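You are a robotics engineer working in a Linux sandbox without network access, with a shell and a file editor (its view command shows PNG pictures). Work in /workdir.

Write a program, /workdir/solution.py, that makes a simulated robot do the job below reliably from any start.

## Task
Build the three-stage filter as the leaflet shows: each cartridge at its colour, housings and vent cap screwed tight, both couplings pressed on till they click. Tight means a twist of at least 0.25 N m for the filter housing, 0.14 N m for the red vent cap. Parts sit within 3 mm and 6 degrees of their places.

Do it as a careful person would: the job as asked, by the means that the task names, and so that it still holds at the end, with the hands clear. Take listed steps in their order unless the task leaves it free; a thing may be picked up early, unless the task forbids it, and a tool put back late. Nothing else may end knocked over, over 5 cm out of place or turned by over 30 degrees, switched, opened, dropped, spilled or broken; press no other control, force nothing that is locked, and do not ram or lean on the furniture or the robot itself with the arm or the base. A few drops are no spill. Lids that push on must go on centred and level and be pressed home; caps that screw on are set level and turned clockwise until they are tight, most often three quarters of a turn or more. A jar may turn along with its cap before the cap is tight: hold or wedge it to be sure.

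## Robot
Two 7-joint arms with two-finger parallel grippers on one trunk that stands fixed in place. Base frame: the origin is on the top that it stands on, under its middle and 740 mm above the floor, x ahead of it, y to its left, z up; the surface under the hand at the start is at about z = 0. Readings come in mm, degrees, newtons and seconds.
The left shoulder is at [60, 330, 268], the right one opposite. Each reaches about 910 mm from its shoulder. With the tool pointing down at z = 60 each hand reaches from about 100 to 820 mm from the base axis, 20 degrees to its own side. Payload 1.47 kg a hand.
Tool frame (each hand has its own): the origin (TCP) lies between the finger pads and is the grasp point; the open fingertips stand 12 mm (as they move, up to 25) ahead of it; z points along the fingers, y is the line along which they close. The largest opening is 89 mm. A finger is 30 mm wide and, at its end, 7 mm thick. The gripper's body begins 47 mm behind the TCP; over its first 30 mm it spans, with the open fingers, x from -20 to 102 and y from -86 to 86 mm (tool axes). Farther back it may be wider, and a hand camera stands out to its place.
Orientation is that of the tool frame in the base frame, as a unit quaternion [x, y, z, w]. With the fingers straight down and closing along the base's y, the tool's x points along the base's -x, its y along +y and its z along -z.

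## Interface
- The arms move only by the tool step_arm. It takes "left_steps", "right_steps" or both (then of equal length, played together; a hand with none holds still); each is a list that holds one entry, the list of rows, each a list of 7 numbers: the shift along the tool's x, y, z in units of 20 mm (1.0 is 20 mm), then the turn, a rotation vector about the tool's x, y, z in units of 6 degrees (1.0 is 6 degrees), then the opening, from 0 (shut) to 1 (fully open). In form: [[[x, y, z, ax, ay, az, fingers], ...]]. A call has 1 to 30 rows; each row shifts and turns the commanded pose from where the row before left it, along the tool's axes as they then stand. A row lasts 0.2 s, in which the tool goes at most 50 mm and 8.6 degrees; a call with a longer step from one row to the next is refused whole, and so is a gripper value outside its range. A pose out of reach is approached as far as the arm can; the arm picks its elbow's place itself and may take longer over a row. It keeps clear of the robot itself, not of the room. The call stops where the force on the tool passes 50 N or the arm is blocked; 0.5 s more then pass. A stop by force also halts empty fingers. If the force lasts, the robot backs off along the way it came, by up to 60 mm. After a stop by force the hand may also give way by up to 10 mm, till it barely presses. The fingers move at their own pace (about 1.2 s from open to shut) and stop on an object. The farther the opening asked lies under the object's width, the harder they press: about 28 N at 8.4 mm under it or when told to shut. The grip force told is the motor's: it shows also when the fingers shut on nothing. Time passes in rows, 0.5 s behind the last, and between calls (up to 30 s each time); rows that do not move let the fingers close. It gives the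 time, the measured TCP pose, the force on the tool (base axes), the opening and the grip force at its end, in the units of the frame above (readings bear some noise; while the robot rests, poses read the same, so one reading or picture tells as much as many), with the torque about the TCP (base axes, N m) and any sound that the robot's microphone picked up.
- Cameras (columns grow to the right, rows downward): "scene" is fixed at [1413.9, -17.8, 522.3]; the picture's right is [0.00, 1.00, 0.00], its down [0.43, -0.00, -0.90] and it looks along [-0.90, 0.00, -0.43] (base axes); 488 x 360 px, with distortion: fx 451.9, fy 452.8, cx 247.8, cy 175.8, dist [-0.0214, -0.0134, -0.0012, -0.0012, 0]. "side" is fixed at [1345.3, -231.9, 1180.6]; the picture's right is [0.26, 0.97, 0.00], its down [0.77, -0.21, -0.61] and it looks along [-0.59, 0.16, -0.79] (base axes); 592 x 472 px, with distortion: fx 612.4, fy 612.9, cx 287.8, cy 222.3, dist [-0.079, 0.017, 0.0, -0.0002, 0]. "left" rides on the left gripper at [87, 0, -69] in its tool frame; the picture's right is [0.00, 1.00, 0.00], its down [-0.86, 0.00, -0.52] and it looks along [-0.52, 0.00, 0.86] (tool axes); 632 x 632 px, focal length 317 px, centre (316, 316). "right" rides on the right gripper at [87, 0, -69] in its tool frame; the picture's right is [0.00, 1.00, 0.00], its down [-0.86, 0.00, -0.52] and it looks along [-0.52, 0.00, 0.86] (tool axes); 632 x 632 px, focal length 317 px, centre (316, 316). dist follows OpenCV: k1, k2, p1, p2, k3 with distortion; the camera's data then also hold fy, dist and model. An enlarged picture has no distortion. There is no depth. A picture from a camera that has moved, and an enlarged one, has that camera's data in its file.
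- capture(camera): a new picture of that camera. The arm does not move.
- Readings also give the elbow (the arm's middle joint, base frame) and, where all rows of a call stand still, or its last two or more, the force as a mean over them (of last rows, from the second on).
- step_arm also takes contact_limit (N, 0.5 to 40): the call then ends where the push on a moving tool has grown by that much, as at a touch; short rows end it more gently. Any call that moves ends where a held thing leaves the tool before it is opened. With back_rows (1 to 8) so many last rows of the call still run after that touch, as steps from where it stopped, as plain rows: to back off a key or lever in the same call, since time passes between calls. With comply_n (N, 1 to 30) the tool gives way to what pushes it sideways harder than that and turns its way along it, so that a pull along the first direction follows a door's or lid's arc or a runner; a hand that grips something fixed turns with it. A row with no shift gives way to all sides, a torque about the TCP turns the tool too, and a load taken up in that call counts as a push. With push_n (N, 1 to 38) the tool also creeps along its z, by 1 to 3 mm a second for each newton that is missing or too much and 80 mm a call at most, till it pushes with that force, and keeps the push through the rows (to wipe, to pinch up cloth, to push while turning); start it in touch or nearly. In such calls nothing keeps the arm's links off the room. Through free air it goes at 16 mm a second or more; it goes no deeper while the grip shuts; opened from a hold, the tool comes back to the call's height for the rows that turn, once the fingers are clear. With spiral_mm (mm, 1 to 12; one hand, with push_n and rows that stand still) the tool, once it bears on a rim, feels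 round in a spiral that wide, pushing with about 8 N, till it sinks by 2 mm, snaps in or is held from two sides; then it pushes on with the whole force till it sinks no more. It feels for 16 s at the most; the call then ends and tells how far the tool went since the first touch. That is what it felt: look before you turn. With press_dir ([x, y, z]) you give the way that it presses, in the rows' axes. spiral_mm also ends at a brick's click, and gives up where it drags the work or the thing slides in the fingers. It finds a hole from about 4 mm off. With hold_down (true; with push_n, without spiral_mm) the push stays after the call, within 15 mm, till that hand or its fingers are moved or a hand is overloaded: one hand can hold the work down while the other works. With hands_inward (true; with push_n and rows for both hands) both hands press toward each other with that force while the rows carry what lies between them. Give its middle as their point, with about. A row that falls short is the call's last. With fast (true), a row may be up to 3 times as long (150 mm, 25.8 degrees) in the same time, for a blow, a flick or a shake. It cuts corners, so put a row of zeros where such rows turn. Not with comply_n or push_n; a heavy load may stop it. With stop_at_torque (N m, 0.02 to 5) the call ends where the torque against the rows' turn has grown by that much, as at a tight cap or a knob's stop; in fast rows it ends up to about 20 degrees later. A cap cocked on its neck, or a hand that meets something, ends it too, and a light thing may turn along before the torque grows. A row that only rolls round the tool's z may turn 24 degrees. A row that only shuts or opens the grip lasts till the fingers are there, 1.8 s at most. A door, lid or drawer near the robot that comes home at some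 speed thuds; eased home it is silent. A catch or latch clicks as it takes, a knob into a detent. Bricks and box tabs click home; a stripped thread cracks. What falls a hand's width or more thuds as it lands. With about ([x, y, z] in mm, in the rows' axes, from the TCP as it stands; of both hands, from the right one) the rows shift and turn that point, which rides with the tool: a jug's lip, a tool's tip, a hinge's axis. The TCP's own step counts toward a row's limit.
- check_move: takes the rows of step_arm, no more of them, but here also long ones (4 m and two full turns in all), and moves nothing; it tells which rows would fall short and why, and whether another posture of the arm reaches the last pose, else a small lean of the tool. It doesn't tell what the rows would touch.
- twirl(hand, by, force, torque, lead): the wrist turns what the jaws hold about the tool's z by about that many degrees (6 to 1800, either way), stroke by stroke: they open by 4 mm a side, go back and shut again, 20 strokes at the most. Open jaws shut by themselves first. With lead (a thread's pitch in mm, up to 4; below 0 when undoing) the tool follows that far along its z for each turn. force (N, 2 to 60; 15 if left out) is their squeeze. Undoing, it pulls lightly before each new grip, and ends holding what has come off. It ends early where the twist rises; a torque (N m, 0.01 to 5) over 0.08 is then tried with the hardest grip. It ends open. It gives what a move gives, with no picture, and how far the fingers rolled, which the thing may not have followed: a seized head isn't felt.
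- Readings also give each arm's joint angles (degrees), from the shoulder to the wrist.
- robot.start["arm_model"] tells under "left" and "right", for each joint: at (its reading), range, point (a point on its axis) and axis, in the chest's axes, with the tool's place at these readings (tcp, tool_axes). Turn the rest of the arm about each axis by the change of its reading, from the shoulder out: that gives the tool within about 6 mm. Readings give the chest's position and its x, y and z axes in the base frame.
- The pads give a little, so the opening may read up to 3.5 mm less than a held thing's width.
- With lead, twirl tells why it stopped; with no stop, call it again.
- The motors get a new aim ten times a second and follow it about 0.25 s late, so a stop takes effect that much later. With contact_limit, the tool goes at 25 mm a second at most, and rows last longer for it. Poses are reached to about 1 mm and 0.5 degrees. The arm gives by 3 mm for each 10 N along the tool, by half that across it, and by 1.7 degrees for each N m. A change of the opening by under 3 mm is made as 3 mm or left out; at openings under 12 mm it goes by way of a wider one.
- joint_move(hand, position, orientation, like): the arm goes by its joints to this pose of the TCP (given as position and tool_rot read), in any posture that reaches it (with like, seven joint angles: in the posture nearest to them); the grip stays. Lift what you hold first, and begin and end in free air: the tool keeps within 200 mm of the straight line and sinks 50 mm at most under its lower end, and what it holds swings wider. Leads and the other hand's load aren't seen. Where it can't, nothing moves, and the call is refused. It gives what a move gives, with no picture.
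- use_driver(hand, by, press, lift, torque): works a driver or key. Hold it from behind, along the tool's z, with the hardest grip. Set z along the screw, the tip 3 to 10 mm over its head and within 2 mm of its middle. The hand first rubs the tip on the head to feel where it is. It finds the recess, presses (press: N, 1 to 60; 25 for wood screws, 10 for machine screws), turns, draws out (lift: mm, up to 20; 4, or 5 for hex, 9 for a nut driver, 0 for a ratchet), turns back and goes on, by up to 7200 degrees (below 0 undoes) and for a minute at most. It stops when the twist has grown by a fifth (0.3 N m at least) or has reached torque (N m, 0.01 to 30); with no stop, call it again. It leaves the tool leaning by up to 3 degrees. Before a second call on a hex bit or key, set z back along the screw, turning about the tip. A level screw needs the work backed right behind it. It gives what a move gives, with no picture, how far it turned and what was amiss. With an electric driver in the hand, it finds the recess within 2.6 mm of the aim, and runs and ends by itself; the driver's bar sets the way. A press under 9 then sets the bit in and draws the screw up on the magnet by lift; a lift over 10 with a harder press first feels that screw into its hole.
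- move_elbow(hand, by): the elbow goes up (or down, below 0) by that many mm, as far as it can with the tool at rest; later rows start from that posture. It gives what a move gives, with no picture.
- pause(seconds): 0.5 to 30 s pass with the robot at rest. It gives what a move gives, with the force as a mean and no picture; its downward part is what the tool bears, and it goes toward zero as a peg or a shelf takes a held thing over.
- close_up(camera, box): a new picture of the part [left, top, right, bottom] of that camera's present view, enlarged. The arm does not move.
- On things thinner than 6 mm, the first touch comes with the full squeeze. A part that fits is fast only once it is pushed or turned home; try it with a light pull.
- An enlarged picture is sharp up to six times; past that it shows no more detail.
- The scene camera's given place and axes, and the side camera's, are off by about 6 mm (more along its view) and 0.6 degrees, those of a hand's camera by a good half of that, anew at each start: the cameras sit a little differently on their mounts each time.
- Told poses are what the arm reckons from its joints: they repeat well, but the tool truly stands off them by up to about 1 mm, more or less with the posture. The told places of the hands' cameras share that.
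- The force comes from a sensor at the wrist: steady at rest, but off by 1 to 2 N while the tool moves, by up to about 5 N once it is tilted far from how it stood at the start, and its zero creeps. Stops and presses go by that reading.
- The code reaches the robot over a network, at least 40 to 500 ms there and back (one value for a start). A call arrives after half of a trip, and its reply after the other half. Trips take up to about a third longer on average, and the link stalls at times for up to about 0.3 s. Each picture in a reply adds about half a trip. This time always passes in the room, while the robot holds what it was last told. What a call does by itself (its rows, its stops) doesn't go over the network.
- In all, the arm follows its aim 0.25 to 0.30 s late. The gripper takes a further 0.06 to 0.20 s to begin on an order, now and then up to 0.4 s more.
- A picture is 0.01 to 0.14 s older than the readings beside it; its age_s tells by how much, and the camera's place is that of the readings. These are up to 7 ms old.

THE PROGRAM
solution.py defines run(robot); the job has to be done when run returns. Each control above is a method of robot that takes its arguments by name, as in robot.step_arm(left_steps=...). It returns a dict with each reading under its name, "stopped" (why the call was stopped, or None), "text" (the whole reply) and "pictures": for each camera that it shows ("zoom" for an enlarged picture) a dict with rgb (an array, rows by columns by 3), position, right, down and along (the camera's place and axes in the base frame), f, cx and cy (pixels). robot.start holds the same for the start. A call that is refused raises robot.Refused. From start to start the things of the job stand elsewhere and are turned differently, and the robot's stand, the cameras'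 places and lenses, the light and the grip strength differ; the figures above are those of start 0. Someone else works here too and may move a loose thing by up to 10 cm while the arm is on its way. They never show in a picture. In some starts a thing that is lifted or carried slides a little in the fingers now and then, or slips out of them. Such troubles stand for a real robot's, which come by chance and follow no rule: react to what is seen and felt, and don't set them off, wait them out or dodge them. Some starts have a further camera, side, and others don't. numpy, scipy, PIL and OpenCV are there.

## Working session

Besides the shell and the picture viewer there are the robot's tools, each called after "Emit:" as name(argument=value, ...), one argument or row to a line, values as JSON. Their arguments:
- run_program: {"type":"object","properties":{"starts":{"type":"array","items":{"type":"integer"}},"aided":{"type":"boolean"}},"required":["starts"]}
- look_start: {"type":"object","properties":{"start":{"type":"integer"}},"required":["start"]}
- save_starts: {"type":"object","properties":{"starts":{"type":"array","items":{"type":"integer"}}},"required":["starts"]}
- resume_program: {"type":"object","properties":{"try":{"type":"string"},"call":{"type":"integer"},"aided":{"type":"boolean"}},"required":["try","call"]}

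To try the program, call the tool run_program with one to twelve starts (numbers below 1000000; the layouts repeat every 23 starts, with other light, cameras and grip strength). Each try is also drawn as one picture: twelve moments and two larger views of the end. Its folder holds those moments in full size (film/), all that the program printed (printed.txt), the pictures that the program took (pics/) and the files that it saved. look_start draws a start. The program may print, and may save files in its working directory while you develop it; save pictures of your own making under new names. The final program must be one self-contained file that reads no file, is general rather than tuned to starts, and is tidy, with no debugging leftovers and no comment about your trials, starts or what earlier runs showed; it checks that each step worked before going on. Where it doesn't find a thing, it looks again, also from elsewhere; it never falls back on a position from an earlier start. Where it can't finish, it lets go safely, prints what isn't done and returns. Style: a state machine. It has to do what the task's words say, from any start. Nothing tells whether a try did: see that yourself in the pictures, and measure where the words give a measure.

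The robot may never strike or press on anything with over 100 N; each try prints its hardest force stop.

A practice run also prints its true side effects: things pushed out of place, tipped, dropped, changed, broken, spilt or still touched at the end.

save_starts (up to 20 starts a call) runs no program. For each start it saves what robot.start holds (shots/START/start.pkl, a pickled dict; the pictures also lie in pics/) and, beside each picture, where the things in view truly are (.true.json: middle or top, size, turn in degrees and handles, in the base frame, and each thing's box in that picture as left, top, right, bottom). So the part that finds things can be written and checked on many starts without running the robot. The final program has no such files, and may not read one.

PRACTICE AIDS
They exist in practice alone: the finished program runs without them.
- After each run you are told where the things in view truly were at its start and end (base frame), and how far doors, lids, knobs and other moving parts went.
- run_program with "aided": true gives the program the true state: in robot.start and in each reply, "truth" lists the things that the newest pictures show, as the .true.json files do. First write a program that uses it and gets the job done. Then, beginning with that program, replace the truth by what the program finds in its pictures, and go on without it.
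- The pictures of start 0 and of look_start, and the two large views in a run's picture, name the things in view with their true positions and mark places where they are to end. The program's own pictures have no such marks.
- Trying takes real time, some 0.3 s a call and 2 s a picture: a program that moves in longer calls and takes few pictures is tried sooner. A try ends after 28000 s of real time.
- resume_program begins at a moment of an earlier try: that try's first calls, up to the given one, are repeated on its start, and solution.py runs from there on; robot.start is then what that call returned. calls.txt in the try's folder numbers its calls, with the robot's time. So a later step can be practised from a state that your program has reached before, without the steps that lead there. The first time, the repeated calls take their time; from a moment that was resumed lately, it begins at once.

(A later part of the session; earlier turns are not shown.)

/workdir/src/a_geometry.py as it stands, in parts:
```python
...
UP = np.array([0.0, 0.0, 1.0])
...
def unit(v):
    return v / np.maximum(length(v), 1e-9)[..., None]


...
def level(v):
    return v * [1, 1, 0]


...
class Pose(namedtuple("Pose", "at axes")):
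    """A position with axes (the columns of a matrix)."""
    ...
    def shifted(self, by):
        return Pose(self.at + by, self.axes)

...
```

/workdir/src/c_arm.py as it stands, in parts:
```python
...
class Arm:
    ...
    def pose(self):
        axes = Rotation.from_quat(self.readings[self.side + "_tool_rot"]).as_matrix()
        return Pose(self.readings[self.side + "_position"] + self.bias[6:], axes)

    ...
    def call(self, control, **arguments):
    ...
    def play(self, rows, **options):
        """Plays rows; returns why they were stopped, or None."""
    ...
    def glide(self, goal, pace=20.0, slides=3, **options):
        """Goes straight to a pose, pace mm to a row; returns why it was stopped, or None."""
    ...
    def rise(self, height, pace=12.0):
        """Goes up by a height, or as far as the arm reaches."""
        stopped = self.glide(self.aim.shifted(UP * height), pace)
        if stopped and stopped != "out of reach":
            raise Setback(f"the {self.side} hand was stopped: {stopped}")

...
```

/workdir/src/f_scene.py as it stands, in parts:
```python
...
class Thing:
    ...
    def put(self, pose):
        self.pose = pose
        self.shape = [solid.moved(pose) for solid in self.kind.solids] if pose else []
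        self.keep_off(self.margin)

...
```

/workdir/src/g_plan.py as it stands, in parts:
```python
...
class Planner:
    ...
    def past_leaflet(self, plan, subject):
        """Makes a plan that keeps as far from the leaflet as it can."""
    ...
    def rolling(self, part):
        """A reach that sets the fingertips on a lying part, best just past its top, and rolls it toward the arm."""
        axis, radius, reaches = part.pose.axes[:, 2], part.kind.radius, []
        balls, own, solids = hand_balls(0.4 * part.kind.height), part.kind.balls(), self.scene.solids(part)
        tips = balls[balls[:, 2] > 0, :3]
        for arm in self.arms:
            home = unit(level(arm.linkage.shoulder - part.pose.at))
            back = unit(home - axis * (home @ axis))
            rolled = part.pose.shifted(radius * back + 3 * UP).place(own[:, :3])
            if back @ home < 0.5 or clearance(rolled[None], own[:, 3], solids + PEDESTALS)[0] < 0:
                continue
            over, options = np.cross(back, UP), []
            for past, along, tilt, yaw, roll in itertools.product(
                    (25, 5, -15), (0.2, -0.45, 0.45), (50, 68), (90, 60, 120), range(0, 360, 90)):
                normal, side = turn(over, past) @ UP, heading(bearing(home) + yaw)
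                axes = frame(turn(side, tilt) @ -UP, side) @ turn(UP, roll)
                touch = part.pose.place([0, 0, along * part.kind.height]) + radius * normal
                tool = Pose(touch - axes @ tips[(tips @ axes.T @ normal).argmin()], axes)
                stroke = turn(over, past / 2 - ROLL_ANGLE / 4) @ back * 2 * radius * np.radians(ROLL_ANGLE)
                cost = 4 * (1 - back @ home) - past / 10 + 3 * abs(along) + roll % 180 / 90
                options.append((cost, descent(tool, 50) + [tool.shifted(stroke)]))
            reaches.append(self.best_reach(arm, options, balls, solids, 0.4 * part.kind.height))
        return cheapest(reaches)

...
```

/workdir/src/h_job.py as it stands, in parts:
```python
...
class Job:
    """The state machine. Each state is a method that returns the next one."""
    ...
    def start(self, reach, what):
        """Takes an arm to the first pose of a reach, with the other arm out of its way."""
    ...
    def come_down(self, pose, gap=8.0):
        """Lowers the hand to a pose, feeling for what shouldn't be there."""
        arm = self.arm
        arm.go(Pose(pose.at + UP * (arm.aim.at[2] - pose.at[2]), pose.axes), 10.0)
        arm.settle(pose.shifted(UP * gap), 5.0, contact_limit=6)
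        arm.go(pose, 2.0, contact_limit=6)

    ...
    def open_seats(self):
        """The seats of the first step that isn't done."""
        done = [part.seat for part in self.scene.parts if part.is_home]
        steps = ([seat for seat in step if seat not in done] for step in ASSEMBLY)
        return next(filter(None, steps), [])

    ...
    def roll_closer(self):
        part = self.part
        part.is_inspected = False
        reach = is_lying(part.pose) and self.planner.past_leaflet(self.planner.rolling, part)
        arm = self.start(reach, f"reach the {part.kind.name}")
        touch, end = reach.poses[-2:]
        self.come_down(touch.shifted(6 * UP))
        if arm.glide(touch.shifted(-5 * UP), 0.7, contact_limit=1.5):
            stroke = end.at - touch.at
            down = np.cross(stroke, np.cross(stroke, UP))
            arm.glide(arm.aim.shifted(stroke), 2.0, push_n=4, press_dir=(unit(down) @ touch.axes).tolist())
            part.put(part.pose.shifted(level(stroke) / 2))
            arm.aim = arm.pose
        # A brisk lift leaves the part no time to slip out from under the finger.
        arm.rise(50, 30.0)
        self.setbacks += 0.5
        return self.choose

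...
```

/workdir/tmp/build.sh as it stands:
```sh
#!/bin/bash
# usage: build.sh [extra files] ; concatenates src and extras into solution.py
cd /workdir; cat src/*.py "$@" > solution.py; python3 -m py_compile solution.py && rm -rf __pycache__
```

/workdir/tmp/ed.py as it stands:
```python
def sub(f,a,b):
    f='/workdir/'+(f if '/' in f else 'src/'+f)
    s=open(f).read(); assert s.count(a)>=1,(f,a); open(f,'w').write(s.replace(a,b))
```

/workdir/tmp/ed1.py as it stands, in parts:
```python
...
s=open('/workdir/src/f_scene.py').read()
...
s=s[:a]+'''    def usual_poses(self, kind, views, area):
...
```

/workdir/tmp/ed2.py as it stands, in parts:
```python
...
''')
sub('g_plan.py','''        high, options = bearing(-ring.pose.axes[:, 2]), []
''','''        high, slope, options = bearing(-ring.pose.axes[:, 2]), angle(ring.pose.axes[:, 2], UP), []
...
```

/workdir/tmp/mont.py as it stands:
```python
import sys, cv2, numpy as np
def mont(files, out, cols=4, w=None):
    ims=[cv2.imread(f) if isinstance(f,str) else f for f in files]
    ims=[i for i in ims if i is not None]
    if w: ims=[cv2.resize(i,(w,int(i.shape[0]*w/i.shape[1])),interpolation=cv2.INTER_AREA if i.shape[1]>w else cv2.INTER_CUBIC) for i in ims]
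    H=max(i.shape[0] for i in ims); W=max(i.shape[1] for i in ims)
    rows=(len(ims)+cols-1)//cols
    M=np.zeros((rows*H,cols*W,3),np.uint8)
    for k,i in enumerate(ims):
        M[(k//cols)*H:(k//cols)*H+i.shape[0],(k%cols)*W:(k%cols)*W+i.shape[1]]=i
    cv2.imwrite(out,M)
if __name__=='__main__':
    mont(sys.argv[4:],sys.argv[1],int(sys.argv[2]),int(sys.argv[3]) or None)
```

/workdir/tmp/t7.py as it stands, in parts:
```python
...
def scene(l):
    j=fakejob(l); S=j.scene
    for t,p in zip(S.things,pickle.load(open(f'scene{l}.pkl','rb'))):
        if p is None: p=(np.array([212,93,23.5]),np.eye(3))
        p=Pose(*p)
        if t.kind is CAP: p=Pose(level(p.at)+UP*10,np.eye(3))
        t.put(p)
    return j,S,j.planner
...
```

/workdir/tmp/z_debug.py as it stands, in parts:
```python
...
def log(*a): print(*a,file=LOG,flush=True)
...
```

```bash
cd /workdir/tmp && cat x7b.py u4.py; ls ../runs/070_start118/state_*; cat ../src/b_robot.py
```

```text
from u4 import *
import time
j=fakejob(26); restore(j,'/workdir/runs/066_start95/state_570.pkl')
S=j.scene; P=j.planner; H=[p for p in S.parts if p.kind is HOUSING and not p.seat][0]; H0=H.pose
ax=H0.axes[:,2]; back=np.cross(UP,ax); back*=-np.sign(back[0]); seat=ASSEMBLY[3][2]
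for d in (0,12,25,37,50,58,66,74,82,90):
    H.put(H0.shifted(d*back)); t=time.time(); T=P.past_leaflet(P.next_transfer,[(H,seat)]); r=None if T else P.past_leaflet(P.rolling,H)
    if T: T=T[2]; print(d,'pick',T.pick.arm.side,round(angle(T.hold.tool.axes[:,2],-UP)),T.pick.posture.round(),T.stop and T.stop.at,S.leaflet.margin,round(time.time()-t))
    elif r: print(d,'roll',r.arm.side,round(r.cost,1),S.leaflet.margin,r.posture.round(),r.poses[-2].at,r.poses[-1].at-r.poses[-2].at,round(time.time()-t))
    else: print(d,'none')
import sys; sys.path.insert(0,'/workdir/tmp')
from t9 import *
def restore(j,f):
    S=pickle.load(open(f,'rb')); seats=[x for st in ASSEMBLY for x in st]
    for t,(p,k,h,i) in zip(j.scene.things,S['things']): t.put(p and Pose(*p)); t.seat=None if k is None else seats[k]; t.is_home=h; t.is_inspected=i
    j.is_calibrated=True
if __name__=='__main__':
  for s,f in ((28,'040_start28/state_655'),(29,'040_start29/state_554')):
    j=fakejob(s); restore(j,f'/workdir/runs/{f}.pkl')
    print(j.choose().__name__)
    pick=j.transfer.pick; arm=pick.arm
    m=j.planner.mounting(arm,j.part,j.seat,j.transfer.hold)
    a,b=pick.posture,m.posture
    count = int(np.abs((b - a) * JOINT_WEIGHT).max() / 40) + 1
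    for q in np.linspace(a,b,count+1):
        t=arm.linkage.tool(q); print(q,t.at,t.axes[:,2].round(2),arm.linkage.chain(q)[1])
../runs/070_start118/state_119.pkl
../runs/070_start118/state_164.pkl
../runs/070_start118/state_209.pkl
../runs/070_start118/state_252.pkl
../runs/070_start118/state_260.pkl
../runs/070_start118/state_269.pkl
../runs/070_start118/state_279.pkl
../runs/070_start118/state_308.pkl
../runs/070_start118/state_337.pkl
../runs/070_start118/state_370.pkl
../runs/070_start118/state_385.pkl
../runs/070_start118/state_396.pkl
../runs/070_start118/state_407.pkl
../runs/070_start118/state_457.pkl
../runs/070_start118/state_478.pkl
../runs/070_start118/state_490.pkl
../runs/070_start118/state_504.pkl
../runs/070_start118/state_522.pkl
../runs/070_start118/state_564.pkl
../runs/070_start118/state_580.pkl
../runs/070_start118/state_596.pkl
../runs/070_start118/state_605.pkl
../runs/070_start118/state_615.pkl
../runs/070_start118/state_617.pkl
../runs/070_start118/state_628.pkl
../runs/070_start118/state_630.pkl
../runs/070_start118/state_641.pkl
../runs/070_start118/state_643.pkl
../runs/070_start118/state_653.pkl
../runs/070_start118/state_655.pkl
../runs/070_start118/state_66.pkl
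../runs/070_start118/state_666.pkl
../runs/070_start118/state_668.pkl
../runs/070_start118/state_679.pkl
../runs/070_start118/state_681.pkl
../runs/070_start118/state_692.pkl
../runs/070_start118/state_694.pkl
../runs/070_start118/state_704.pkl
../runs/070_start118/state_706.pkl
../runs/070_start118/state_76.pkl
# ---------------------------------------------------------------- the robot's build

UPPER_ARM = np.array([52.5, 0.0, 293.0])
FOREARM = np.array([-77.5, 0.0, 342.5])
WRIST_TO_TCP = np.array([-76.0, 0.0, 246.8])
TOOL_FLIP = np.diag([-1.0, -1.0, 1.0])
JOINT_LOW = np.array([-172, -113, -172, 3, -172, -85, -172.0])
JOINT_HIGH = np.array([172, 115, 172, 176, 172, 150, 172.0])
JOINT_WEIGHT = np.array([1.0, 1.0, 0.8, 0.8, 0.6, 0.6, 0.4])
FULL_OPENING = 89.0
LEAST_GAP, TRAVEL_GAP, ROOM = 1.5, 25.0, 30.0

WORLD = Pose(np.zeros(3), np.eye(3))
TABLE = box(WORLD, [-3000, -3000, -500], [3000, 3000, 0])
MAST = [
    cylinder([0, 0, 0], [0, 0, 45], 47),
    cylinder([0, 0, 45], [0, 0, 100], 40),
    box(WORLD, [-80, -27, 85], [75, 27, 107]),
    cylinder([-77, 0, 85], [-77, 0, 124], 33),
    capsule([-3, 0, 100], [-186, 0, 800], 20),
    capsule([-170, 0, 850], [-170, 0, 1100], 100),
]
PEDESTALS = [
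    solid
    for y in (-330, 330)
    for solid in (cylinder([60, y, 0], [60, y, 14], 66), cylinder([60, y, 0], [60, y, 200], 50),
                  capsule([60, y, 220], [60, y, 275], 57), box(WORLD, [-55, y - 35, 0], [60, y + 35, 90]))
]
PEDESTAL_ZONES = [solid.moved(WORLD, 11.0) for solid in PEDESTALS]


def about_z(a):
    c, s, o = np.cos(a), np.sin(a), np.zeros_like(a)
    return np.stack([c, -s, o, s, c, o, o, o, o + 1], -1).reshape(a.shape + (3, 3))


def about_y(a):
    c, s, o = np.cos(a), np.sin(a), np.zeros_like(a)
    return np.stack([c, o, s, o, o + 1, o, -s, o, c], -1).reshape(a.shape + (3, 3))


def fingertip(opening):
    """How far the fingertips stand ahead of the TCP."""
    return np.sqrt(55.0**2 - (opening / 2 - 8.9) ** 2) - 30.0


def hand_balls(opening):
    """The hand as balls in the tool frame, one to a row: x, y, z, radius."""
    y, tip = opening / 2, fingertip(opening)
    across = np.linspace(-15.5, 15.5, 5)
    pivot = np.array([0, y + 11, tip - 45, 9])
    corner = np.array([0, np.interp(opening, [0, 25, 57, 89], [47, 57, 70, 80]),
                       np.interp(opening, [0, 25, 57, 89], [-46, -49, -57, -71]), 10])
    side = np.vstack([
        grid(across, [y, y + 7], tip - np.array([0, 7, 15, 26, 38]), [0]),
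        grid([-7.8, 0, 7.8], [y + 16], tip - np.array([7, 14, 23, 33]), [0]),
        np.linspace(pivot, corner, 5),
        np.linspace(corner, [0, 50, -85, 12], 4)[1:],
        np.linspace([0, y + 3, tip - 50, 14], [0, 22, -70, 15], 3),
        grid([-12, 12], [13, 38], [-62], [15]),
        grid([0], [22], [-85, -108, -130], [35]),
    ])
    middle = np.array([
        [92, 0, -83, 22], [70, 0, -95, 14], [50, 0, -108, 16], [-42, 0, -100, 25],
        [0, 0, -165, 45], [0, 0, -205, 45], [0, 0, -250, 48],
    ])
    return np.vstack([side, side * [1, -1, 1, 1], middle])


class Linkage:
    """Kinematics of one arm. Joint angles come in rows, so that many are handled at once."""

    def __init__(self, side):
        flip = -1 if side == "left" else 1
        self.shoulder = np.array([60.0, -330.0 * flip, 268.0])
        self.sign = np.array([flip, 1, flip, 1, flip, 1, flip])

    def chain(self, joints):
        """The axes after each joint, and the places of elbow, wrist and TCP."""
        angles = np.radians(joints * self.sign)
        axes = [about_z(angles[..., 0])]
        for i in range(1, 7):
            axes.append(axes[-1] @ (about_y if i % 2 else about_z)(angles[..., i]))
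        elbow = self.shoulder + axes[2] @ UPPER_ARM
        wrist = elbow + axes[3] @ FOREARM
        return axes, elbow, wrist, wrist + axes[5] @ WRIST_TO_TCP

    def tool(self, joints):
        axes, _, _, tcp = self.chain(joints)
        return Pose(tcp, axes[6] @ TOOL_FLIP)

    def jacobian(self, joints):
        """The TCP's speed (in units of 300 mm) and turn rate for each joint's rate."""
        axes, elbow, wrist, tcp = self.chain(joints)
        pivots = [self.shoulder] * 3 + [elbow, wrist, wrist, tcp]
        columns = []
        for i, pivot in enumerate(pivots):
            axis = axes[i][..., 1 if i % 2 else 2] * self.sign[i]
            columns.append(np.concatenate([np.cross(axis, tcp - pivot) / 300, axis], -1))
        return np.stack(columns, -1)

    def follow(self, joints, goal):
        """The postures that a short straight move leads to, and which of them arrive."""
        for _ in range(6):
            now = self.tool(joints)
            swing = np.radians(turn_vector(goal.axes @ np.swapaxes(now.axes, -1, -2)))
            error = np.concatenate([(goal.at - now.at) / 300, swing], -1)
            if length(error).max() < 0.001:
                break
            jacobian = self.jacobian(joints)
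            back = np.swapaxes(jacobian, -1, -2)
            step = back @ np.linalg.solve(jacobian @ back + 1e-4 * np.eye(6), error[..., None])
            joints = joints + np.clip(np.degrees(step[..., 0]), -20, 20)
        return joints, (length(error) < 0.001) & self.allowed(joints)

    @staticmethod
    def allowed(joints):
        return ((joints > JOINT_LOW) & (joints < JOINT_HIGH)).all(-1)

    def postures(self, goal):
        """Postures that reach a pose: those for each whole degree of the last joint."""
        a7 = np.radians(np.arange(JOINT_LOW[6], JOINT_HIGH[6]))
        hand = goal.axes @ TOOL_FLIP @ about_z(-a7)
        reach = np.einsum("nji,nj->ni", hand, goal.at - hand @ WRIST_TO_TCP - self.shoulder)
        upper, fore = length(UPPER_ARM), length(FOREARM)
        bend = (length(reach) ** 2 - upper**2 - fore**2) / (2 * upper * fore)
        a4 = (np.arccos(np.clip(bend, -1, 1)) + np.arctan2(UPPER_ARM[0], UPPER_ARM[2])
              - np.arctan2(FOREARM[0], FOREARM[2]))
        arm = about_y(-a4) @ UPPER_ARM + FOREARM
        sine = -reach[:, 1] / arm[:, 0]
        good = (np.abs(bend) < 0.998) & (np.abs(sine) < 1)
        a7, hand, reach, a4, arm, sine = (v[good] for v in (a7, hand, reach, a4, arm, sine))
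        found = []
        for a5 in (np.arcsin(sine), np.pi - np.arcsin(sine)):
            a6 = np.arctan2(arm[:, 0] * np.cos(a5), arm[:, 2]) - np.arctan2(reach[:, 0], reach[:, 2])
            m = hand @ about_y(-a6) @ about_z(-a5) @ about_y(-a4)
            for k in (1, -1):
                found.append(np.stack([
                    np.arctan2(k * m[:, 1, 2], k * m[:, 0, 2]), k * np.arccos(np.clip(m[:, 2, 2], -1, 1)),
                    np.arctan2(k * m[:, 2, 1], -k * m[:, 2, 0]), a4, a5, a6, a7], 1))
        middle = (JOINT_LOW + JOINT_HIGH) / 2
        joints = (np.degrees(np.vstack(found)) * self.sign - middle + 180) % 360 - 180 + middle
        return joints[self.allowed(joints)]

    def strain(self, joints):
        """How awkward postures are: elbow low, arm twisted, joints near their ends."""
        elbow = self.chain(joints)[1]
        room = np.minimum(joints - JOINT_LOW, JOINT_HIGH - joints)
        twist = np.abs(joints[..., 2]) + np.abs(joints[..., 4]) + np.maximum(np.abs(joints[..., 0]) - 90, 0)
        return (570 - elbow[..., 2]) / 200 + twist / 120 + (np.maximum(22 - room, 0) ** 2).sum(-1) / 300

    def link_balls(self, joints):
        """Upper arm, forearm and wrist as balls: their middles for each posture, and their radii."""
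        axes, elbow, wrist, _ = self.chain(joints)
        side = 72.0 * self.sign[0]
        middles = [self.shoulder + axes[1] @ spot
                   for spot in ([0, side, 0], [0, side, 55], [0, side, 105], [0, 0, 135], [0, 0, 200])]
        middles.append(elbow)
        middles += [wrist - axes[3] @ [0, 0, back] for back in (300.0, 240.0, 180.0, 120.0, 60.0, 0.0)]
        middles.append(wrist + axes[5] @ [-40.0, 0, 0])
        return np.stack(middles, -2), np.array([58, 58, 58, 64, 70, 95, 70, 55, 52, 58, 70, 70, 55.0])

    def solids(self, joints):
        """The arm as an obstacle for the other one."""
        tool = self.tool(joints)
        links = [Solid(Pose(middle, np.eye(3)), np.zeros(3), skin=radius + 4)
                 for middle, radius in zip(*self.link_balls(joints))]
        return links + [capsule(tool.place([0, 0, -60]), tool.place([0, 0, -200]), 115)]
```

```bash
cd /workdir && cat src/c_arm.py
```

```text
# ---------------------------------------------------------------- moving an arm

class Arm:
    """One arm with its hand: readings, straight moves and paths round obstacles."""

    def __init__(self, robot, side, readings):
        self.robot, self.side, self.readings = robot, side, readings
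        self.linkage, self.bias = Linkage(side), np.zeros(len(LIKELY_BIAS))
        self.aim, self.asked, self.trail = self.pose, FULL_OPENING, [self.joints]
        self.load, self.has_clicked, self.refused = np.zeros((0, 4)), False, []
        self.random = np.random.default_rng(0)
        first = View(readings["pictures"][side], self.bias, [])
        self.lens, self.focal, self.picture_size = self.pose.inverse().then(first.told), first.focal, first.size

    @property
    def pose(self):
        axes = Rotation.from_quat(self.readings[self.side + "_tool_rot"]).as_matrix()
        return Pose(self.readings[self.side + "_position"] + self.bias[6:], axes)

    @property
    def joints(self):
        return np.array(self.readings[self.side + "_joint angles"])

    @property
    def opening(self):
        return self.readings[self.side + "_opening"]

    @property
    def is_empty(self):
        return self.opening < 3

    @property
    def force(self):
        return np.array(self.readings[self.side + "_contact_force"])

    def call(self, control, **arguments):
        try:
            reply = getattr(self.robot, control)(**arguments)
        except self.robot.Refused as refusal:
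            raise Refusal(f"{control} was refused: {refusal}")
        self.readings.update(reply)
        self.has_clicked |= "heard: snap" in reply["text"]
        if len(self.load) and self.is_empty:
            raise Setback(f"what the {self.side} hand held has slipped out")
        return reply

    def play(self, rows, **options):
        """Plays rows; returns why they were stopped, or None."""
        for first in range(0, len(rows), 30):
            part = [[float(v) for v in row] + [self.asked / FULL_OPENING] for row in rows[first:first + 30]]
            reply = self.call("step_arm", **{self.side + "_steps": [part]}, **options)
            if reply["stopped"] or "out of reach" in reply["text"]:
                self.aim = self.pose
                return reply["stopped"] or "out of reach"
        return None

    def glide(self, goal, pace=20.0, slides=3, **options):
        """Goes straight to a pose, pace mm to a row; returns why it was stopped, or None."""
        start, rows = self.aim, []
        shift, swing = goal.at - start.at, turn_vector(start.axes.T @ goal.axes)
        count = int(max(length(shift) / pace, length(swing) / min(pace, 7.0))) + 1
        for i in range(1, count + 1):
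            # Rows count to two decimals; each makes up for the rounding of the one before.
            step = self.aim.inverse().then(start.toward(goal, i / count))
            rows.append(np.round(np.r_[step.at / 20, turn_vector(step.axes) / 6], 2))
            self.aim = self.aim.then(Pose(20 * rows[-1][:3], turn(rows[-1][3:], 6)))
        stopped = self.play(rows, **options)
        if slides and self.was_mere_slide(stopped):
            return self.glide(goal, pace, slides - 1, **options)
        if stopped and "lies on the row's line" in stopped and length(shift) > 0.5:
            self.aim = start.toward(goal, (self.pose.at - start.at) @ shift / (shift @ shift))
        return stopped

    def try_out(self, poses):
        """Asks the robot whether it would go straight through the poses."""
        steps = [a.inverse().then(b) for a, b in zip([self.aim] + poses, poses)]
        rows = [[*map(float, step.at / 20), *map(float, turn_vector(step.axes) / 6), self.asked / FULL_OPENING]
                for step in steps]
        short = self.call("check_move", **{self.side + "_steps": [rows]}).get(self.side + " hand would fall short")
        if short:
            raise Refusal(f"the {self.side} hand would fall short: {short}")

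    def was_mere_slide(self, stopped):
        """Whether a move was stopped for a lost load that is still between the fingers."""
        if "left the tool" not in (stopped or ""):
            return False
        self.call("pause", seconds=1.0)
        return not self.is_empty

    def go(self, goal, pace=20.0, **options):
        stopped = self.glide(goal, pace, **options)
        if stopped:
            raise Setback(f"the {self.side} hand was stopped: {stopped}")

    def settle(self, goal, pace=10.0, **options):
        """Goes to a pose close by, making up for it if the arm is off by more than it scatters."""
        self.go(goal, pace, **options)
        miss = self.pose.at - goal.at
        if length(miss) > 0.9:
            self.aim = goal.shifted(0.8 * miss)
            self.go(goal)

    def rise(self, height, pace=12.0):
        """Goes up by a height, or as far as the arm reaches."""
        stopped = self.glide(self.aim.shifted(UP * height), pace)
        if stopped and stopped != "out of reach":
            raise Setback(f"the {self.side} hand was stopped: {stopped}")

    def feel_in(self, force):
        """Presses what the hand holds down while feeling round for its seat."""
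        self.play([np.zeros(6)] * 2, push_n=force, spiral_mm=6, press_dir=(-UP @ self.aim.axes).tolist())
        self.aim = self.pose

    def press(self, force, zero):
        """Pushes down, giving way sideways, until there is a click or that force. Returns the way made."""
        top = self.pose.at[2]
        for _ in range(45):
            load = self.force - zero
            if self.has_clicked or load[2] > force or top - self.pose.at[2] > 14:
                break
            if self.glide(self.aim.shifted(np.clip(0.2 * level(load), -0.8, 0.8) - 1.5 * UP)):
                break
        return top - self.pose.at[2]

    def ease_off(self, zero):
        """Gives way until the hand bears on nothing, so that it can open without a jerk."""
        for _ in range(12):
            load = self.force - zero
            if max(load[2], length(level(load))) < 2.5:
                break
            self.go(self.aim.shifted(np.clip(0.2 * level(load), -2, 2) + np.clip(0.35 * load[2], 0, 6) * UP))

    def look(self, target=None, span=None):
        """A view from the hand's camera: all of it, or enlarged to a span round a target."""
        self.call("pause", seconds=0.5)
        if target is None:
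            picture = self.call("capture", camera=self.side)["pictures"][self.side]
        else:
            local = self.pose.then(self.lens).local(target)
            half = np.clip(self.focal * span / 2 / max(local[2], 1), 55, self.picture_size.min() / 2)
            middle = self.picture_size / 2 + self.focal * local[:2] / max(local[2], 1)
            middle = np.clip(middle, half, self.picture_size - half)
            part = [int(v) for v in (*(middle - half), *(middle + half))]
            picture = self.call("close_up", camera=self.side, box=part)["pictures"]["zoom"]
        return View(picture, self.bias, hand_solids(self.pose, self.opening) + MAST + PEDESTALS)

    def jaws(self, opening):
        self.asked = float(np.clip(opening, 0, FULL_OPENING))
        self.play([np.zeros(6)])

    def swing(self, joints, splits=3):
        """Goes by the joints to a posture close by; in two halves if the whole is refused."""
        goal = self.linkage.tool(joints)
        order = dict(hand=self.side, position=goal.at.tolist(), like=joints.tolist(),
                     orientation=Rotation.from_matrix(goal.axes).as_quat().tolist())
        try:
            stopped = self.call("joint_move", **order)["stopped"]
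        except Refusal:
            if not splits:
                if self.glide(goal.shifted(self.bias[6:]), contact_limit=8):
                    raise
                return
            for half in ((self.joints + joints) / 2, joints):
                self.swing(half, splits - 1)
            return
        if self.was_mere_slide(stopped):
            stopped = self.call("joint_move", **order)["stopped"]
        self.aim = self.pose if stopped else goal.shifted(self.bias[6:])
        if stopped:
            raise Setback(f"the {self.side} arm was stopped: {stopped}")

    def link_gaps(self, joints, balls, solids):
        """For each posture, the least gap from the links to the solids and to the hand's balls."""
        links, radii = self.linkage.link_balls(joints)
        tool = self.linkage.tool(joints)
        upper_arm = (links[:, :7] - tool.at[:, None]) @ tool.axes
        own = length(balls[:, None, :3] - upper_arm[:, None]) - balls[:, 3, None] - radii[:7]
        tall = [solid for solid in solids if solid.top > (links[..., 2] - radii).min() - ROOM]
        return np.min([own.min((1, 2)), clearance(links, radii, tall, ROOM),
                       clearance(links, radii + 10, MAST, ROOM),
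                       clearance(links[:, 8:], radii[8:], PEDESTALS, ROOM)], 0)

    def gaps(self, joints, balls, solids):
        """For each posture, the least gap that the arm and the hand's balls leave."""
        tool = self.linkage.tool(joints)
        points = tool.at[:, None] + balls[:, :3] @ np.swapaxes(tool.axes, 1, 2)
        hand_gaps = clearance(points, balls[:, 3], solids + PEDESTAL_ZONES, ROOM)
        return np.minimum(hand_gaps, self.link_gaps(joints, balls, solids))

    def travel(self, goal, *groups):
        """Goes by the joints to a posture, on a path that keeps away from groups of solids.
        Near its ends it may come as close to a group as that end is."""
        balls = np.vstack([hand_balls(self.opening), self.load])
        ends = np.array([self.joints, goal])
        end_gaps = [self.gaps(ends, balls, solids) for solids in groups]

        def is_free(a, b):
            way = np.linspace(a, b, int(length((b - a) * JOINT_WEIGHT) / 2) + 2)
            from_ends = length((way[:, None] - ends) * JOINT_WEIGHT)
            needs = [np.minimum((gaps - 2 + 0.3 * from_ends).min(1), margin) for gaps in end_gaps]
            return all((self.gaps(way[i::4], balls, solids) > needed[i::4]).all()
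                       for i in range(min(4, len(way))) for solids, needed in zip(groups, needs))

        # The arm keeps closer to short strides, so they may pass closer.
        for margin, stride in ((TRAVEL_GAP, 40), (TRAVEL_GAP / 2, 15)):
            path = self.find_path(ends[0], goal, is_free)
            if path:
                break
        else:
            raise Refusal(f"the {self.side} arm finds no free path")
        self.trail = [ends[0]]
        for a, b in zip(path, path[1:]):
            count = int(np.abs((b - a) * JOINT_WEIGHT).max() / stride) + 1
            for joints in np.linspace(a, b, count + 1)[1:]:
                self.swing(joints)
                self.trail.append(joints)

    def find_path(self, start, goal, is_free):
        """Grows paths from both ends through random postures, some near the way it came, until two of them meet."""
        if is_free(start, goal):
            return [start, goal]
        trees, found = ([[start]], [[goal]]), []
        for attempt in range(600):
            if found and attempt > 60 or len(found) > 4:
                break
            ours, theirs = trees[attempt % 2], trees[1 - attempt % 2]
            spot, scatter = start + (goal - start) * self.random.random(), 4 + attempt / 8
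            if attempt > 60 and attempt % 3 == 0:
                spot, scatter = self.random.choice(self.trail), 8
            raised = self.linkage.tool(spot).shifted(UP * self.random.uniform(0, 250))
            spot = self.linkage.follow(spot, raised)[0] + self.random.normal(0, scatter, 7)
            spot = np.clip(spot, JOINT_LOW + 3, JOINT_HIGH - 3)
            branch = min(ours, key=lambda path: length((path[-1] - spot) * JOINT_WEIGHT))
            steps = (branch[-1] + part * (spot - branch[-1]) for part in (1, 0.4, 0.15))
            spot = next((step for step in steps if is_free(branch[-1], step)), None)
            if spot is None:
                continue
            ours.append(branch + [spot])
            for other in (theirs[0], min(theirs, key=lambda path: length((path[-1] - spot) * JOINT_WEIGHT))):
                if is_free(spot, other[-1]):
                    path = ours[-1] + other[::-1]
                    found.append(path[::-1] if attempt % 2 else path)
                    break
        path = min(found, key=lambda path: length(np.diff(path, axis=0) * JOINT_WEIGHT).sum(), default=[])
        for i in range(len(path) - 2, 0, -1):
            if is_free(path[i - 1], path[i + 1]):
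                del path[i]
        return path

    def posture_for(self, poses, balls, solids, near=None):
        """The easiest posture at the first pose from which straight moves lead through the
        others, with its cost; None if there is none."""
        if any(length(poses[0].at - pose.at) < 20 and length(turn_vector(pose.axes.T @ poses[0].axes)) < 12
               for pose in self.refused):
            return None
        starts = self.linkage.postures(poses[0])
        hands = np.array([pose.place(balls[:, :3]) for pose in poses])
        if not len(starts) or clearance(hands, balls[:, 3], solids + PEDESTAL_ZONES, ROOM).min() < LEAST_GAP:
            return None
        cost = self.linkage.strain(starts)
        if near is not None:
            cost = cost + length((starts - near) * JOINT_WEIGHT) / 150
        order = np.argsort(cost)
        order = np.r_[order[:24:4], order[24::12]][:20]
        starts, cost = starts[order], cost[order]
        joints = starts
        for pose in poses:
            joints, good = self.linkage.follow(joints, pose)
            good &= self.link_gaps(joints, balls, solids) > LEAST_GAP
            if not good.any():
                return None
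            starts, cost, joints = starts[good], cost[good], joints[good]
        return starts[0], cost[0]
```

```bash
cd /workdir/tmp && timeout 500 python3 x7b.py; python3 mont.py o.png 3 600 ../runs/070_start118/d_036_inspect.jpg ../runs/070_start118/d_049_inspect.jpg ../runs/070_start118/d_050_inspect.jpg; ls ../runs/070_start118/film | head -20; ls ../shots/3/pics
```

```text
0 roll left 4.5 (0.0, 0.87) [-21. 104. 104.  42. -64.  31. -51.] [911.7 205.2  80. ] [-38.7   7.7  -5.2] 10
12 roll right 7.4 (6.0, 1.0) [ 19.  74.  13.  41.  73.  28. -99.] [827.2  78.3  79.1] [-37.2   7.4 -12. ] 9
25 roll right 5.2 (6.0, 1.0) [ 17.  80.  12.  43. -29. -10.  14.] [858.8  43.5  80. ] [-38.7   7.7  -5.2] 9
37 roll right 1.7 (6.0, 1.0) [ 17.  80.  13.  44. -29. -11.  13.] [856.7  43.9  77.4] [-39.    7.8   1.7] 10
50 roll right 1.5 (6.0, 1.0) [ 18.  75.  18.  40. -18.  17.  -1.] [851.1  50.5  81.1] [-39.    7.8   1.7] 10
58 pick left 45 [-13.  73.  37.  41.  20.  59.  52.] None (6.0, 1.0) 1
66 pick left 45 [-9. 66. 20. 47. 39. 60. 45.] None (0.0, 1.0) 3
74 pick right 150 [  23.   70.    1.   43.   74.   39. -119.] [180.  120.   28.5] (0.0, 1.0) 4
82 none
90 none
00_0s.png
01_37s.png
02_89s.png
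03_153s.png
04_235s.png
05_374s.png
06_521s.png
07_715s.png
08_952s.png
09_1178s.png
10_1395s.png
11_1632s.png
000_left.json
000_left.png
000_left.true.json
000_right.json
000_right.png
000_right.true.json
000_scene.json
000_scene.png
000_scene.true.json
000_side.json
000_side.png
000_side.true.json
```

View /workdir/runs/070_start118/film.png

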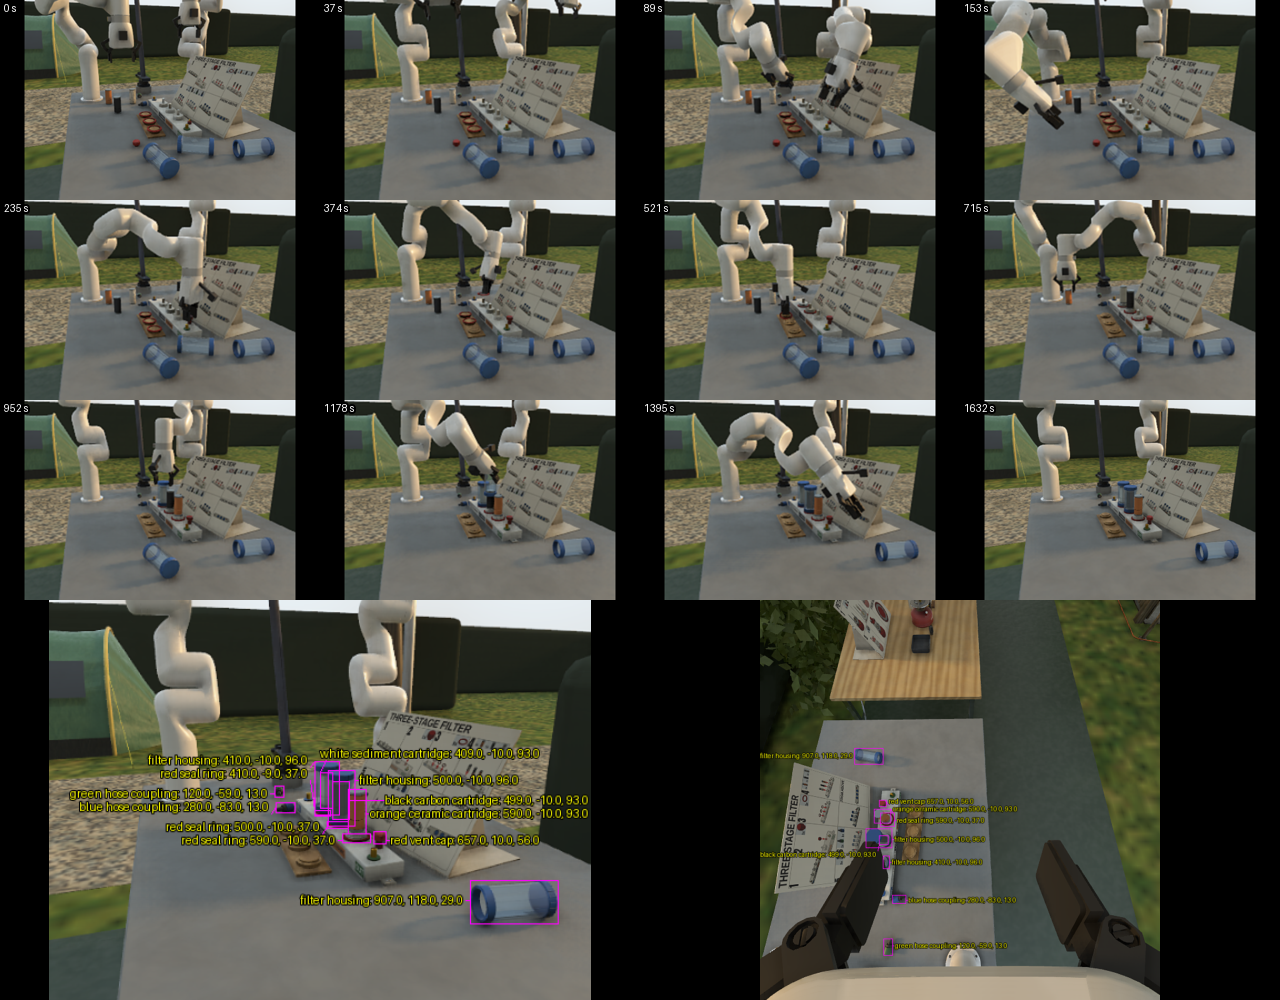

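```bash
cd /workdir && cat tmp/res.sh && python3 - <<'EOF'
import sys; sys.path.insert(0,'/workdir/tmp')
from ed import sub
sub('g_plan.py','''(25, 5, -15), (0.2, -0.45, 0.45)''','''(25, 15, 5), (0.2, -0.4, 0.4)''')
EOF
cat > tmp/z_exp.py <<'EOF'

def truth_now(s):
    s.arms[0].call('capture',camera='scene')
    return min((x for x in DBG['truth'] if 'housing' in x['name']),key=lambda x:-x['centre'][0])
def roll_closer(self):
    part=self.part
    for speed,stroke_len,deep in ((4,20,0.5),(8,20,0.5),(14,20,0.5),(8,24,1.0),(14,24,1),(20,24,1),(8,24,1),(8,24,1)):
        T=truth_now(self); log('TRUTH',T['centre'],T.get('turn'))
        part.put(Pose(np.array([*T['centre'][:2],28.5]),part.pose.axes))
        if self.planner.past_leaflet(self.planner.next_transfer,[(part,self.open_seats()[0])]): log('PICKABLE'); break
        reach = self.planner.past_leaflet(self.planner.rolling, part)
        log('ROLL',speed,stroke_len,deep,reach.arm.side,round(reach.cost,1),self.scene.leaflet.margin,reach.posture.round(),'z',reach.poses[-1].axes[:,2].round(2)*10,'y',reach.poses[-1].axes[:,1].round(2)*10)
        arm = self.start(reach, f"reach the {part.kind.name}")
        touch, end = reach.poses[-2:]
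        self.come_down(touch.shifted(6 * UP))
        hit=arm.glide(touch.shifted(-5 * UP), 0.7, contact_limit=1.5)
        log('  touched',bool(hit),arm.pose.at-touch.at,truth_now(self)['centre'])
        if hit:
            back=unit(level(end.at-touch.at)); n=max(int(round(stroke_len/speed)),1)
            steps=[-deep*UP]+[back*stroke_len/n]*n+[back*speed+UP*max(speed,8),UP*20,UP*20]
            arm.play([np.r_[(v@arm.aim.axes)/20,0,0,0] for v in steps]); arm.aim=arm.pose
        else: arm.rise(50,30.)
        arm.call('pause',seconds=2)
    log('TRUTH',truth_now(self)['centre'])
    return None
Job.roll_closer=roll_closer
EOF
tmp/res.sh runs/070_start118/state_564.pkl tmp/z_exp.py
```

```text
#!/bin/bash
# usage: res.sh state.pkl [extras]; builds the debug program that resumes from that state
f=$1; shift
python3 -c "import re;print('RESUME=%r; RESUME_CALL=%s'%(open('$f','rb').read().hex(),re.search(r'state_(\d+)','$f').group(1)))" > /workdir/tmp/z_resume.py
/workdir/tmp/build.sh tmp/z_debug.py tmp/z_resume.py "$@"
```

Emit:
resume_program(
  try="070_start118",
  call=564,
  aided=true,
)

```text
start 118: the program crashed; ended at 1433 s after 52 calls; force stops 0; side effects: none; picture: runs/071_start118/film.png
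truly, at the start (base frame, mm): red seal ring middle [455.0, -114.0, 21.0], turned -4.0 degrees; white sediment cartridge middle [213.0, -120.0, 42.0], turned 8.0 degrees; red seal ring middle [540.0, -119.0, 21.0], turned -4.0 degrees; black carbon cartridge middle [343.0, -222.0, 42.0], turned -57.0 degrees; red seal ring middle [624.0, -124.0, 21.0], turned -4.0 degrees; orange ceramic cartridge middle [179.0, -246.0, 42.0], turned -153.0 degrees; filter housing middle [888.0, 122.0, 29.0], turned 88.0 degrees; filter housing middle [855.0, -180.0, 29.0], turned 21.0 degrees; filter housing middle [813.0, -45.0, 29.0], turned -111.0 degrees; blue hose coupling middle [280.0, -83.0, 13.0], turned -75.0 degrees; green hose coupling middle [120.0, -59.0, 13.0], turned -12.0 degrees; red vent cap middle [700.0, -214.0, 10.0], turned -36.0 degrees; seal board middle [540.0, -119.0, 11.0], turned -4.0 degrees; filter leaflet middle [539.0, 170.0, 133.0], turned 7.0 degrees
truly, at the end (base frame, mm): red seal ring middle [590.0, -10.0, 37.0], turned -47.0 degrees; white sediment cartridge middle [409.0, -10.0, 93.0], turned 8.0 degrees; red seal ring middle [500.0, -10.0, 37.0], turned -46.0 degrees; black carbon cartridge middle [499.0, -10.0, 93.0], turned -57.0 degrees; red seal ring middle [410.0, -9.0, 37.0], turned -52.0 degrees; orange ceramic cartridge middle [590.0, -10.0, 93.0], turned 134.0 degrees; filter housing middle [895.0, 120.0, 29.0], turned -12.0 degrees; filter housing middle [500.0, -10.0, 96.0], turned -41.0 degrees; filter housing middle [410.0, -10.0, 96.0], turned -80.0 degrees; blue hose coupling middle [280.0, -83.0, 13.0], turned -75.0 degrees; green hose coupling middle [120.0, -59.0, 13.0], turned -12.0 degrees; red vent cap middle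 [657.0, 10.0, 56.0], turned 45.0 degrees; filter leaflet middle [539.0, 170.0, 133.0], turned 7.0 degrees
Traceback (most recent call last):
  File "solution.py", line 2172, in run
    j.run(); log('END',DBG['calls'])
    ~~~~~^^
  File "solution.py", line 1546, in run
    state = state()
  File "solution.py", line 2186, in roll_closer
    log('ROLL',speed,stroke_len,deep,reach.arm.side,round(reach.cost,1),self.scene.leaflet.margin,reach.posture.round(),'z',reach.poses[-1].axes[:,2].round(2)*10,'y',reach.poses[-1].axes[:,1].round(2)*10)
                                     ^^^^^^^^^
AttributeError: 'NoneType' object has no attribute 'arm'
```

```bash
cd /workdir && grep -v joint_move runs/071_start118/log.txt | cut -c1-200 | tail -50; ls runs/071_start118/pics | tail -12
```

```text
choose call 566 t=1304 cpu=1 wall=921 
TRUTH [888.0, 122.0, 29.0] None
ROLL 4 20 0.5 left 4.2 (0.0, 0.87) [-22. 103. 101.  44. -62.  29. -50.] z [ 6.7 -6.5 -3.7] y [-7.  -7.2 -0. ]
    #574 step_arm left [908.8 197.8 130.7] F [ 0.2 -1.9 -1.5] o 45.1  
    #576 step_arm left [907.7 198.7 130.3] F [ 0.6 -2.  -1.2] o 45.1  
    #577 step_arm left [907.8 198.1  93.7] F [ 0.2 -2.1 -1.3] o 45.1  
    #578 step_arm left [907.6 197.5  85.5] F [ 0.4 -2.1 -1.6] o 45.1  
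    #579 step_arm left [907.6 198.3  79.2] F [ 0.2 -1.9 -0.6] o 45.1 stopped in row 13 (left hand): the force on the tool changed by as much as was asked; the commanded pose now lies on the row's line
  touched True [-0.   0.  -0.2] [888.0, 122.0, 28.0]
    #581 step_arm left [884.3 202.  125.7] F [ 0.4 -2.2 -1.4] o 45.1  
TRUTH [894.0, 121.0, 29.0] None
ROLL 8 20 0.5 left 3.7 (0.0, 0.82) [-19.  99.  92.  41. -46.  27. -56.] z [ 6.7 -6.4 -3.7] y [-7.  -7.2  0. ]
    #587 step_arm left [913.8 198.  130.8] F [ 0.5 -2.  -1.4] o 45.1  
    #588 step_arm left [914.  197.8  93.7] F [ 0.2 -2.1 -0.9] o 45.1  
    #589 step_arm left [913.8 198.3  85.6] F [ 0.5 -2.1 -1.4] o 45.1  
    #590 step_arm left [913.7 198.1  78.5] F [ 0.4 -1.8 -0.1] o 44.9 stopped in row 14 (left hand): the force on the tool changed by as much as was asked; the commanded pose now lies on the row's line
  touched True [ 0.1  0.8 -0.9] [894.0, 120.0, 28.0]
    #592 step_arm left [886.2 203.4 124.9] F [ 0.2 -1.8 -1.6] o 45.1  
TRUTH [892.0, 120.0, 29.0] None
ROLL 14 20 0.5 left 4.1 (0.0, 0.82) [-19. 103. 102.  41. -60.  30. -52.] z [ 6.7 -6.5 -3.7] y [-7.  -7.2  0. ]
    #598 step_arm left [911.2 195.5 130.3] F [ 0.6 -2.  -1.4] o 45.1  
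    #599 step_arm left [911.4 196.2  93. ] F [ 0.3 -2.  -1. ] o 45.1  
    #600 step_arm left [911.4 195.8  85.8] F [ 0.3 -1.7 -1.1] o 45.1  
    #601 step_arm left [911.5 196.   78.7] F [ 0.4 -2.  -0.3] o 45.1 stopped in row 14 (left hand): the force on the tool changed by as much as was asked; the commanded pose now lies on the row's line
  touched True [-0.2 -0.3 -0.7] [894.0, 120.0, 28.0]
    #603 step_arm left [878.3 202.8 130.7] F [ 0.1 -2.2 -1.4] o 45.1  
TRUTH [894.0, 120.0, 28.0] None
ROLL 8 24 1.0 left 3.7 (0.0, 0.82) [-19.  99.  92.  41. -47.  27. -56.] z [ 6.7 -6.5 -3.7] y [-7.  -7.2  0. ]
    #609 step_arm left [913.8 196.2 130.6] F [ 0.1 -1.9 -1.3] o 45.1  
    #610 step_arm left [913.7 195.8  93.2] F [ 0.3 -2.1 -1.1] o 45.1  
    #611 step_arm left [913.7 195.9  86.1] F [ 0.4 -2.  -1.2] o 45.1  
    #612 step_arm left [913.4 195.7  78.6] F [ 0.1 -2.5 -0.6] o 45.1 stopped in row 13 (left hand): the force on the tool changed by as much as was asked; the commanded pose now lies on the row's line
  touched True [-0.2 -0.6 -0.8] [894.0, 120.0, 28.0]
    #614 step_arm left [882.1 202.  124.5] F [ 0.  -1.9 -1.8] o 45.1  
TRUTH [895.0, 120.0, 29.0] None
646_scene.json
646_scene.png
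649_scene.json
649_scene.png
657_scene.json
657_scene.png
660_scene.json
660_scene.png
668_scene.json
668_scene.png
671_scene.json
671_scene.png
```

```bash
cd /workdir && cat > tmp/z_exp.py <<'EOF'

def truth_now(s):
    s.arms[0].call('capture',camera='scene')
    return min((x for x in DBG['truth'] if 'housing' in x['name']),key=lambda x:-x['centre'][0])
def roll_closer(self):
    part=self.part
    reach = self.planner.past_leaflet(self.planner.rolling, part)
    arm = self.start(reach, f"reach the {part.kind.name}")
    touch, end = reach.poses[-2:]
    self.come_down(touch.shifted(6 * UP))
    def shot(n):
        p=arm.call('close_up',camera='scene',box=[290,170,450,290])['pictures']['zoom']; cv2.imwrite(f'e_{n}s.png',p['rgb'][...,::-1])
        p=arm.call('capture',camera=arm.side)['pictures'][arm.side]; cv2.imwrite(f'e_{n}h.png',p['rgb'][...,::-1])
    shot(0)
    hit=arm.glide(touch.shifted(-5 * UP), 0.7, contact_limit=1.5)
    log('  touched',bool(hit),arm.pose.at-touch.at,truth_now(self)); shot(1)
    back=unit(level(end.at-touch.at))
    for i in range(5):
        arm.glide(arm.aim.shifted(5*back), 2.0, push_n=4, press_dir=(-UP @ touch.axes).tolist()); arm.aim=arm.pose
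        log('  step',i,arm.pose.at-touch.at,truth_now(self)['centre'])
        if i in(1,4): shot(2+i)
    arm.rise(50,30.); arm.call('pause',seconds=2)
    log('TRUTH',truth_now(self)['centre'])
    return None
Job.roll_closer=roll_closer
EOF
tmp/res.sh runs/070_start118/state_564.pkl tmp/z_exp.py
```

```text
(no output)
```

Emit:
resume_program(
  try="070_start118",
  call=564,
  aided=true,
)

```text
start 118: the program ran to its end; ended at 1353 s after 36 calls; force stops 0; side effects: none; picture: runs/072_start118/film.png
truly, at the start (base frame, mm): red seal ring middle [455.0, -114.0, 21.0], turned -4.0 degrees; white sediment cartridge middle [213.0, -120.0, 42.0], turned 8.0 degrees; red seal ring middle [540.0, -119.0, 21.0], turned -4.0 degrees; black carbon cartridge middle [343.0, -222.0, 42.0], turned -57.0 degrees; red seal ring middle [624.0, -124.0, 21.0], turned -4.0 degrees; orange ceramic cartridge middle [179.0, -246.0, 42.0], turned -153.0 degrees; filter housing middle [888.0, 122.0, 29.0], turned 88.0 degrees; filter housing middle [855.0, -180.0, 29.0], turned 21.0 degrees; filter housing middle [813.0, -45.0, 29.0], turned -111.0 degrees; blue hose coupling middle [280.0, -83.0, 13.0], turned -75.0 degrees; green hose coupling middle [120.0, -59.0, 13.0], turned -12.0 degrees; red vent cap middle [700.0, -214.0, 10.0], turned -36.0 degrees; seal board middle [540.0, -119.0, 11.0], turned -4.0 degrees; filter leaflet middle [539.0, 170.0, 133.0], turned 7.0 degrees
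truly, at the end (base frame, mm): red seal ring middle [590.0, -10.0, 37.0], turned -47.0 degrees; white sediment cartridge middle [409.0, -10.0, 93.0], turned 8.0 degrees; red seal ring middle [500.0, -10.0, 37.0], turned -46.0 degrees; black carbon cartridge middle [499.0, -10.0, 93.0], turned -57.0 degrees; red seal ring middle [410.0, -9.0, 37.0], turned -52.0 degrees; orange ceramic cartridge middle [590.0, -10.0, 93.0], turned 134.0 degrees; filter housing middle [868.0, 126.0, 29.0], turned 169.0 degrees; filter housing middle [500.0, -10.0, 96.0], turned -41.0 degrees; filter housing middle [410.0, -10.0, 96.0], turned -80.0 degrees; blue hose coupling middle [280.0, -83.0, 13.0], turned -75.0 degrees; green hose coupling middle [120.0, -59.0, 13.0], turned -12.0 degrees; red vent cap middle [657.0, 10.0, 56.0], turned 45.0 degrees; filter leaflet middle [539.0, 170.0, 133.0], turned 7.0 degrees
```

```bash
cd /workdir && grep -v joint_move runs/072_start118/log.txt | cut -c1-260 | tail -20; cd runs/072_start118 && python3 ../../tmp/mont.py ../../tmp/o.png 4 480 e_0s.png e_1s.png e_3s.png e_6s.png e_0h.png e_1h.png e_3h.png e_6h.png
```

```text
choose call 566 t=1304 cpu=1 wall=2 
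    #573 step_arm left [913.4 197.2 129.1] F [ 0.2 -2.2 -1.3] o 45.1  
    #575 step_arm left [913.4 197.1 129. ] F [ 0.2 -2.  -1.3] o 45.1  
    #576 step_arm left [912.4 197.   91.9] F [ 0.5 -1.8 -1.3] o 45.1  
    #577 step_arm left [912.3 197.3  84.4] F [ 0.  -2.1 -1.6] o 45.1  
    #580 step_arm left [913.1 197.   77.9] F [ 0.5 -2.3 -0.2] o 45.1 stopped in row 13 (left hand): the force on the tool changed by as much as was asked; the commanded pose now lies on the row's line, as far along as the tool got 
  touched True [ 0.4 -0.  -0.6] {'name': 'filter housing', 'centre': [888.0, 122.0, 28.0], 'size': [57.0, 57.0, 114.0], 'yaw': -11.0, 'tilt': 90, 'foot_top_z': [0.0, 57.0]}
    #584 step_arm left [908.8 198.1  78.1] F [ 0.7 -2.9  4.9] o 45.1  
  step 0 [-3.9  1.1 -0.4] [887.0, 123.0, 28.0]
    #586 step_arm left [903.5 199.1  78.3] F [-0.4 -3.   3.7] o 45.1  
  step 1 [-9.2  2.1 -0.2] [884.0, 123.0, 28.0]
    #590 step_arm left [899.3 200.1  78.4] F [ 0.6 -3.5  4.4] o 45.1  
  step 2 [-13.4   3.1  -0.1] [882.0, 124.0, 28.0]
    #592 step_arm left [893.4 201.3  78.9] F [ 0.3 -3.   3.5] o 45.1  
  step 3 [-19.3   4.3   0.4] [879.0, 124.0, 28.0]
    #594 step_arm left [888.7 202.1  78.7] F [ 0.2 -3.3  4.8] o 45.1  
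  step 4 [-24.    5.1   0.2] [876.0, 125.0, 28.0]
    #598 step_arm left [887.6 201.2 124.1] F [ 0.2 -2.1 -1.2] o 45.1  
TRUTH [868.0, 126.0, 29.0]
END 600
```

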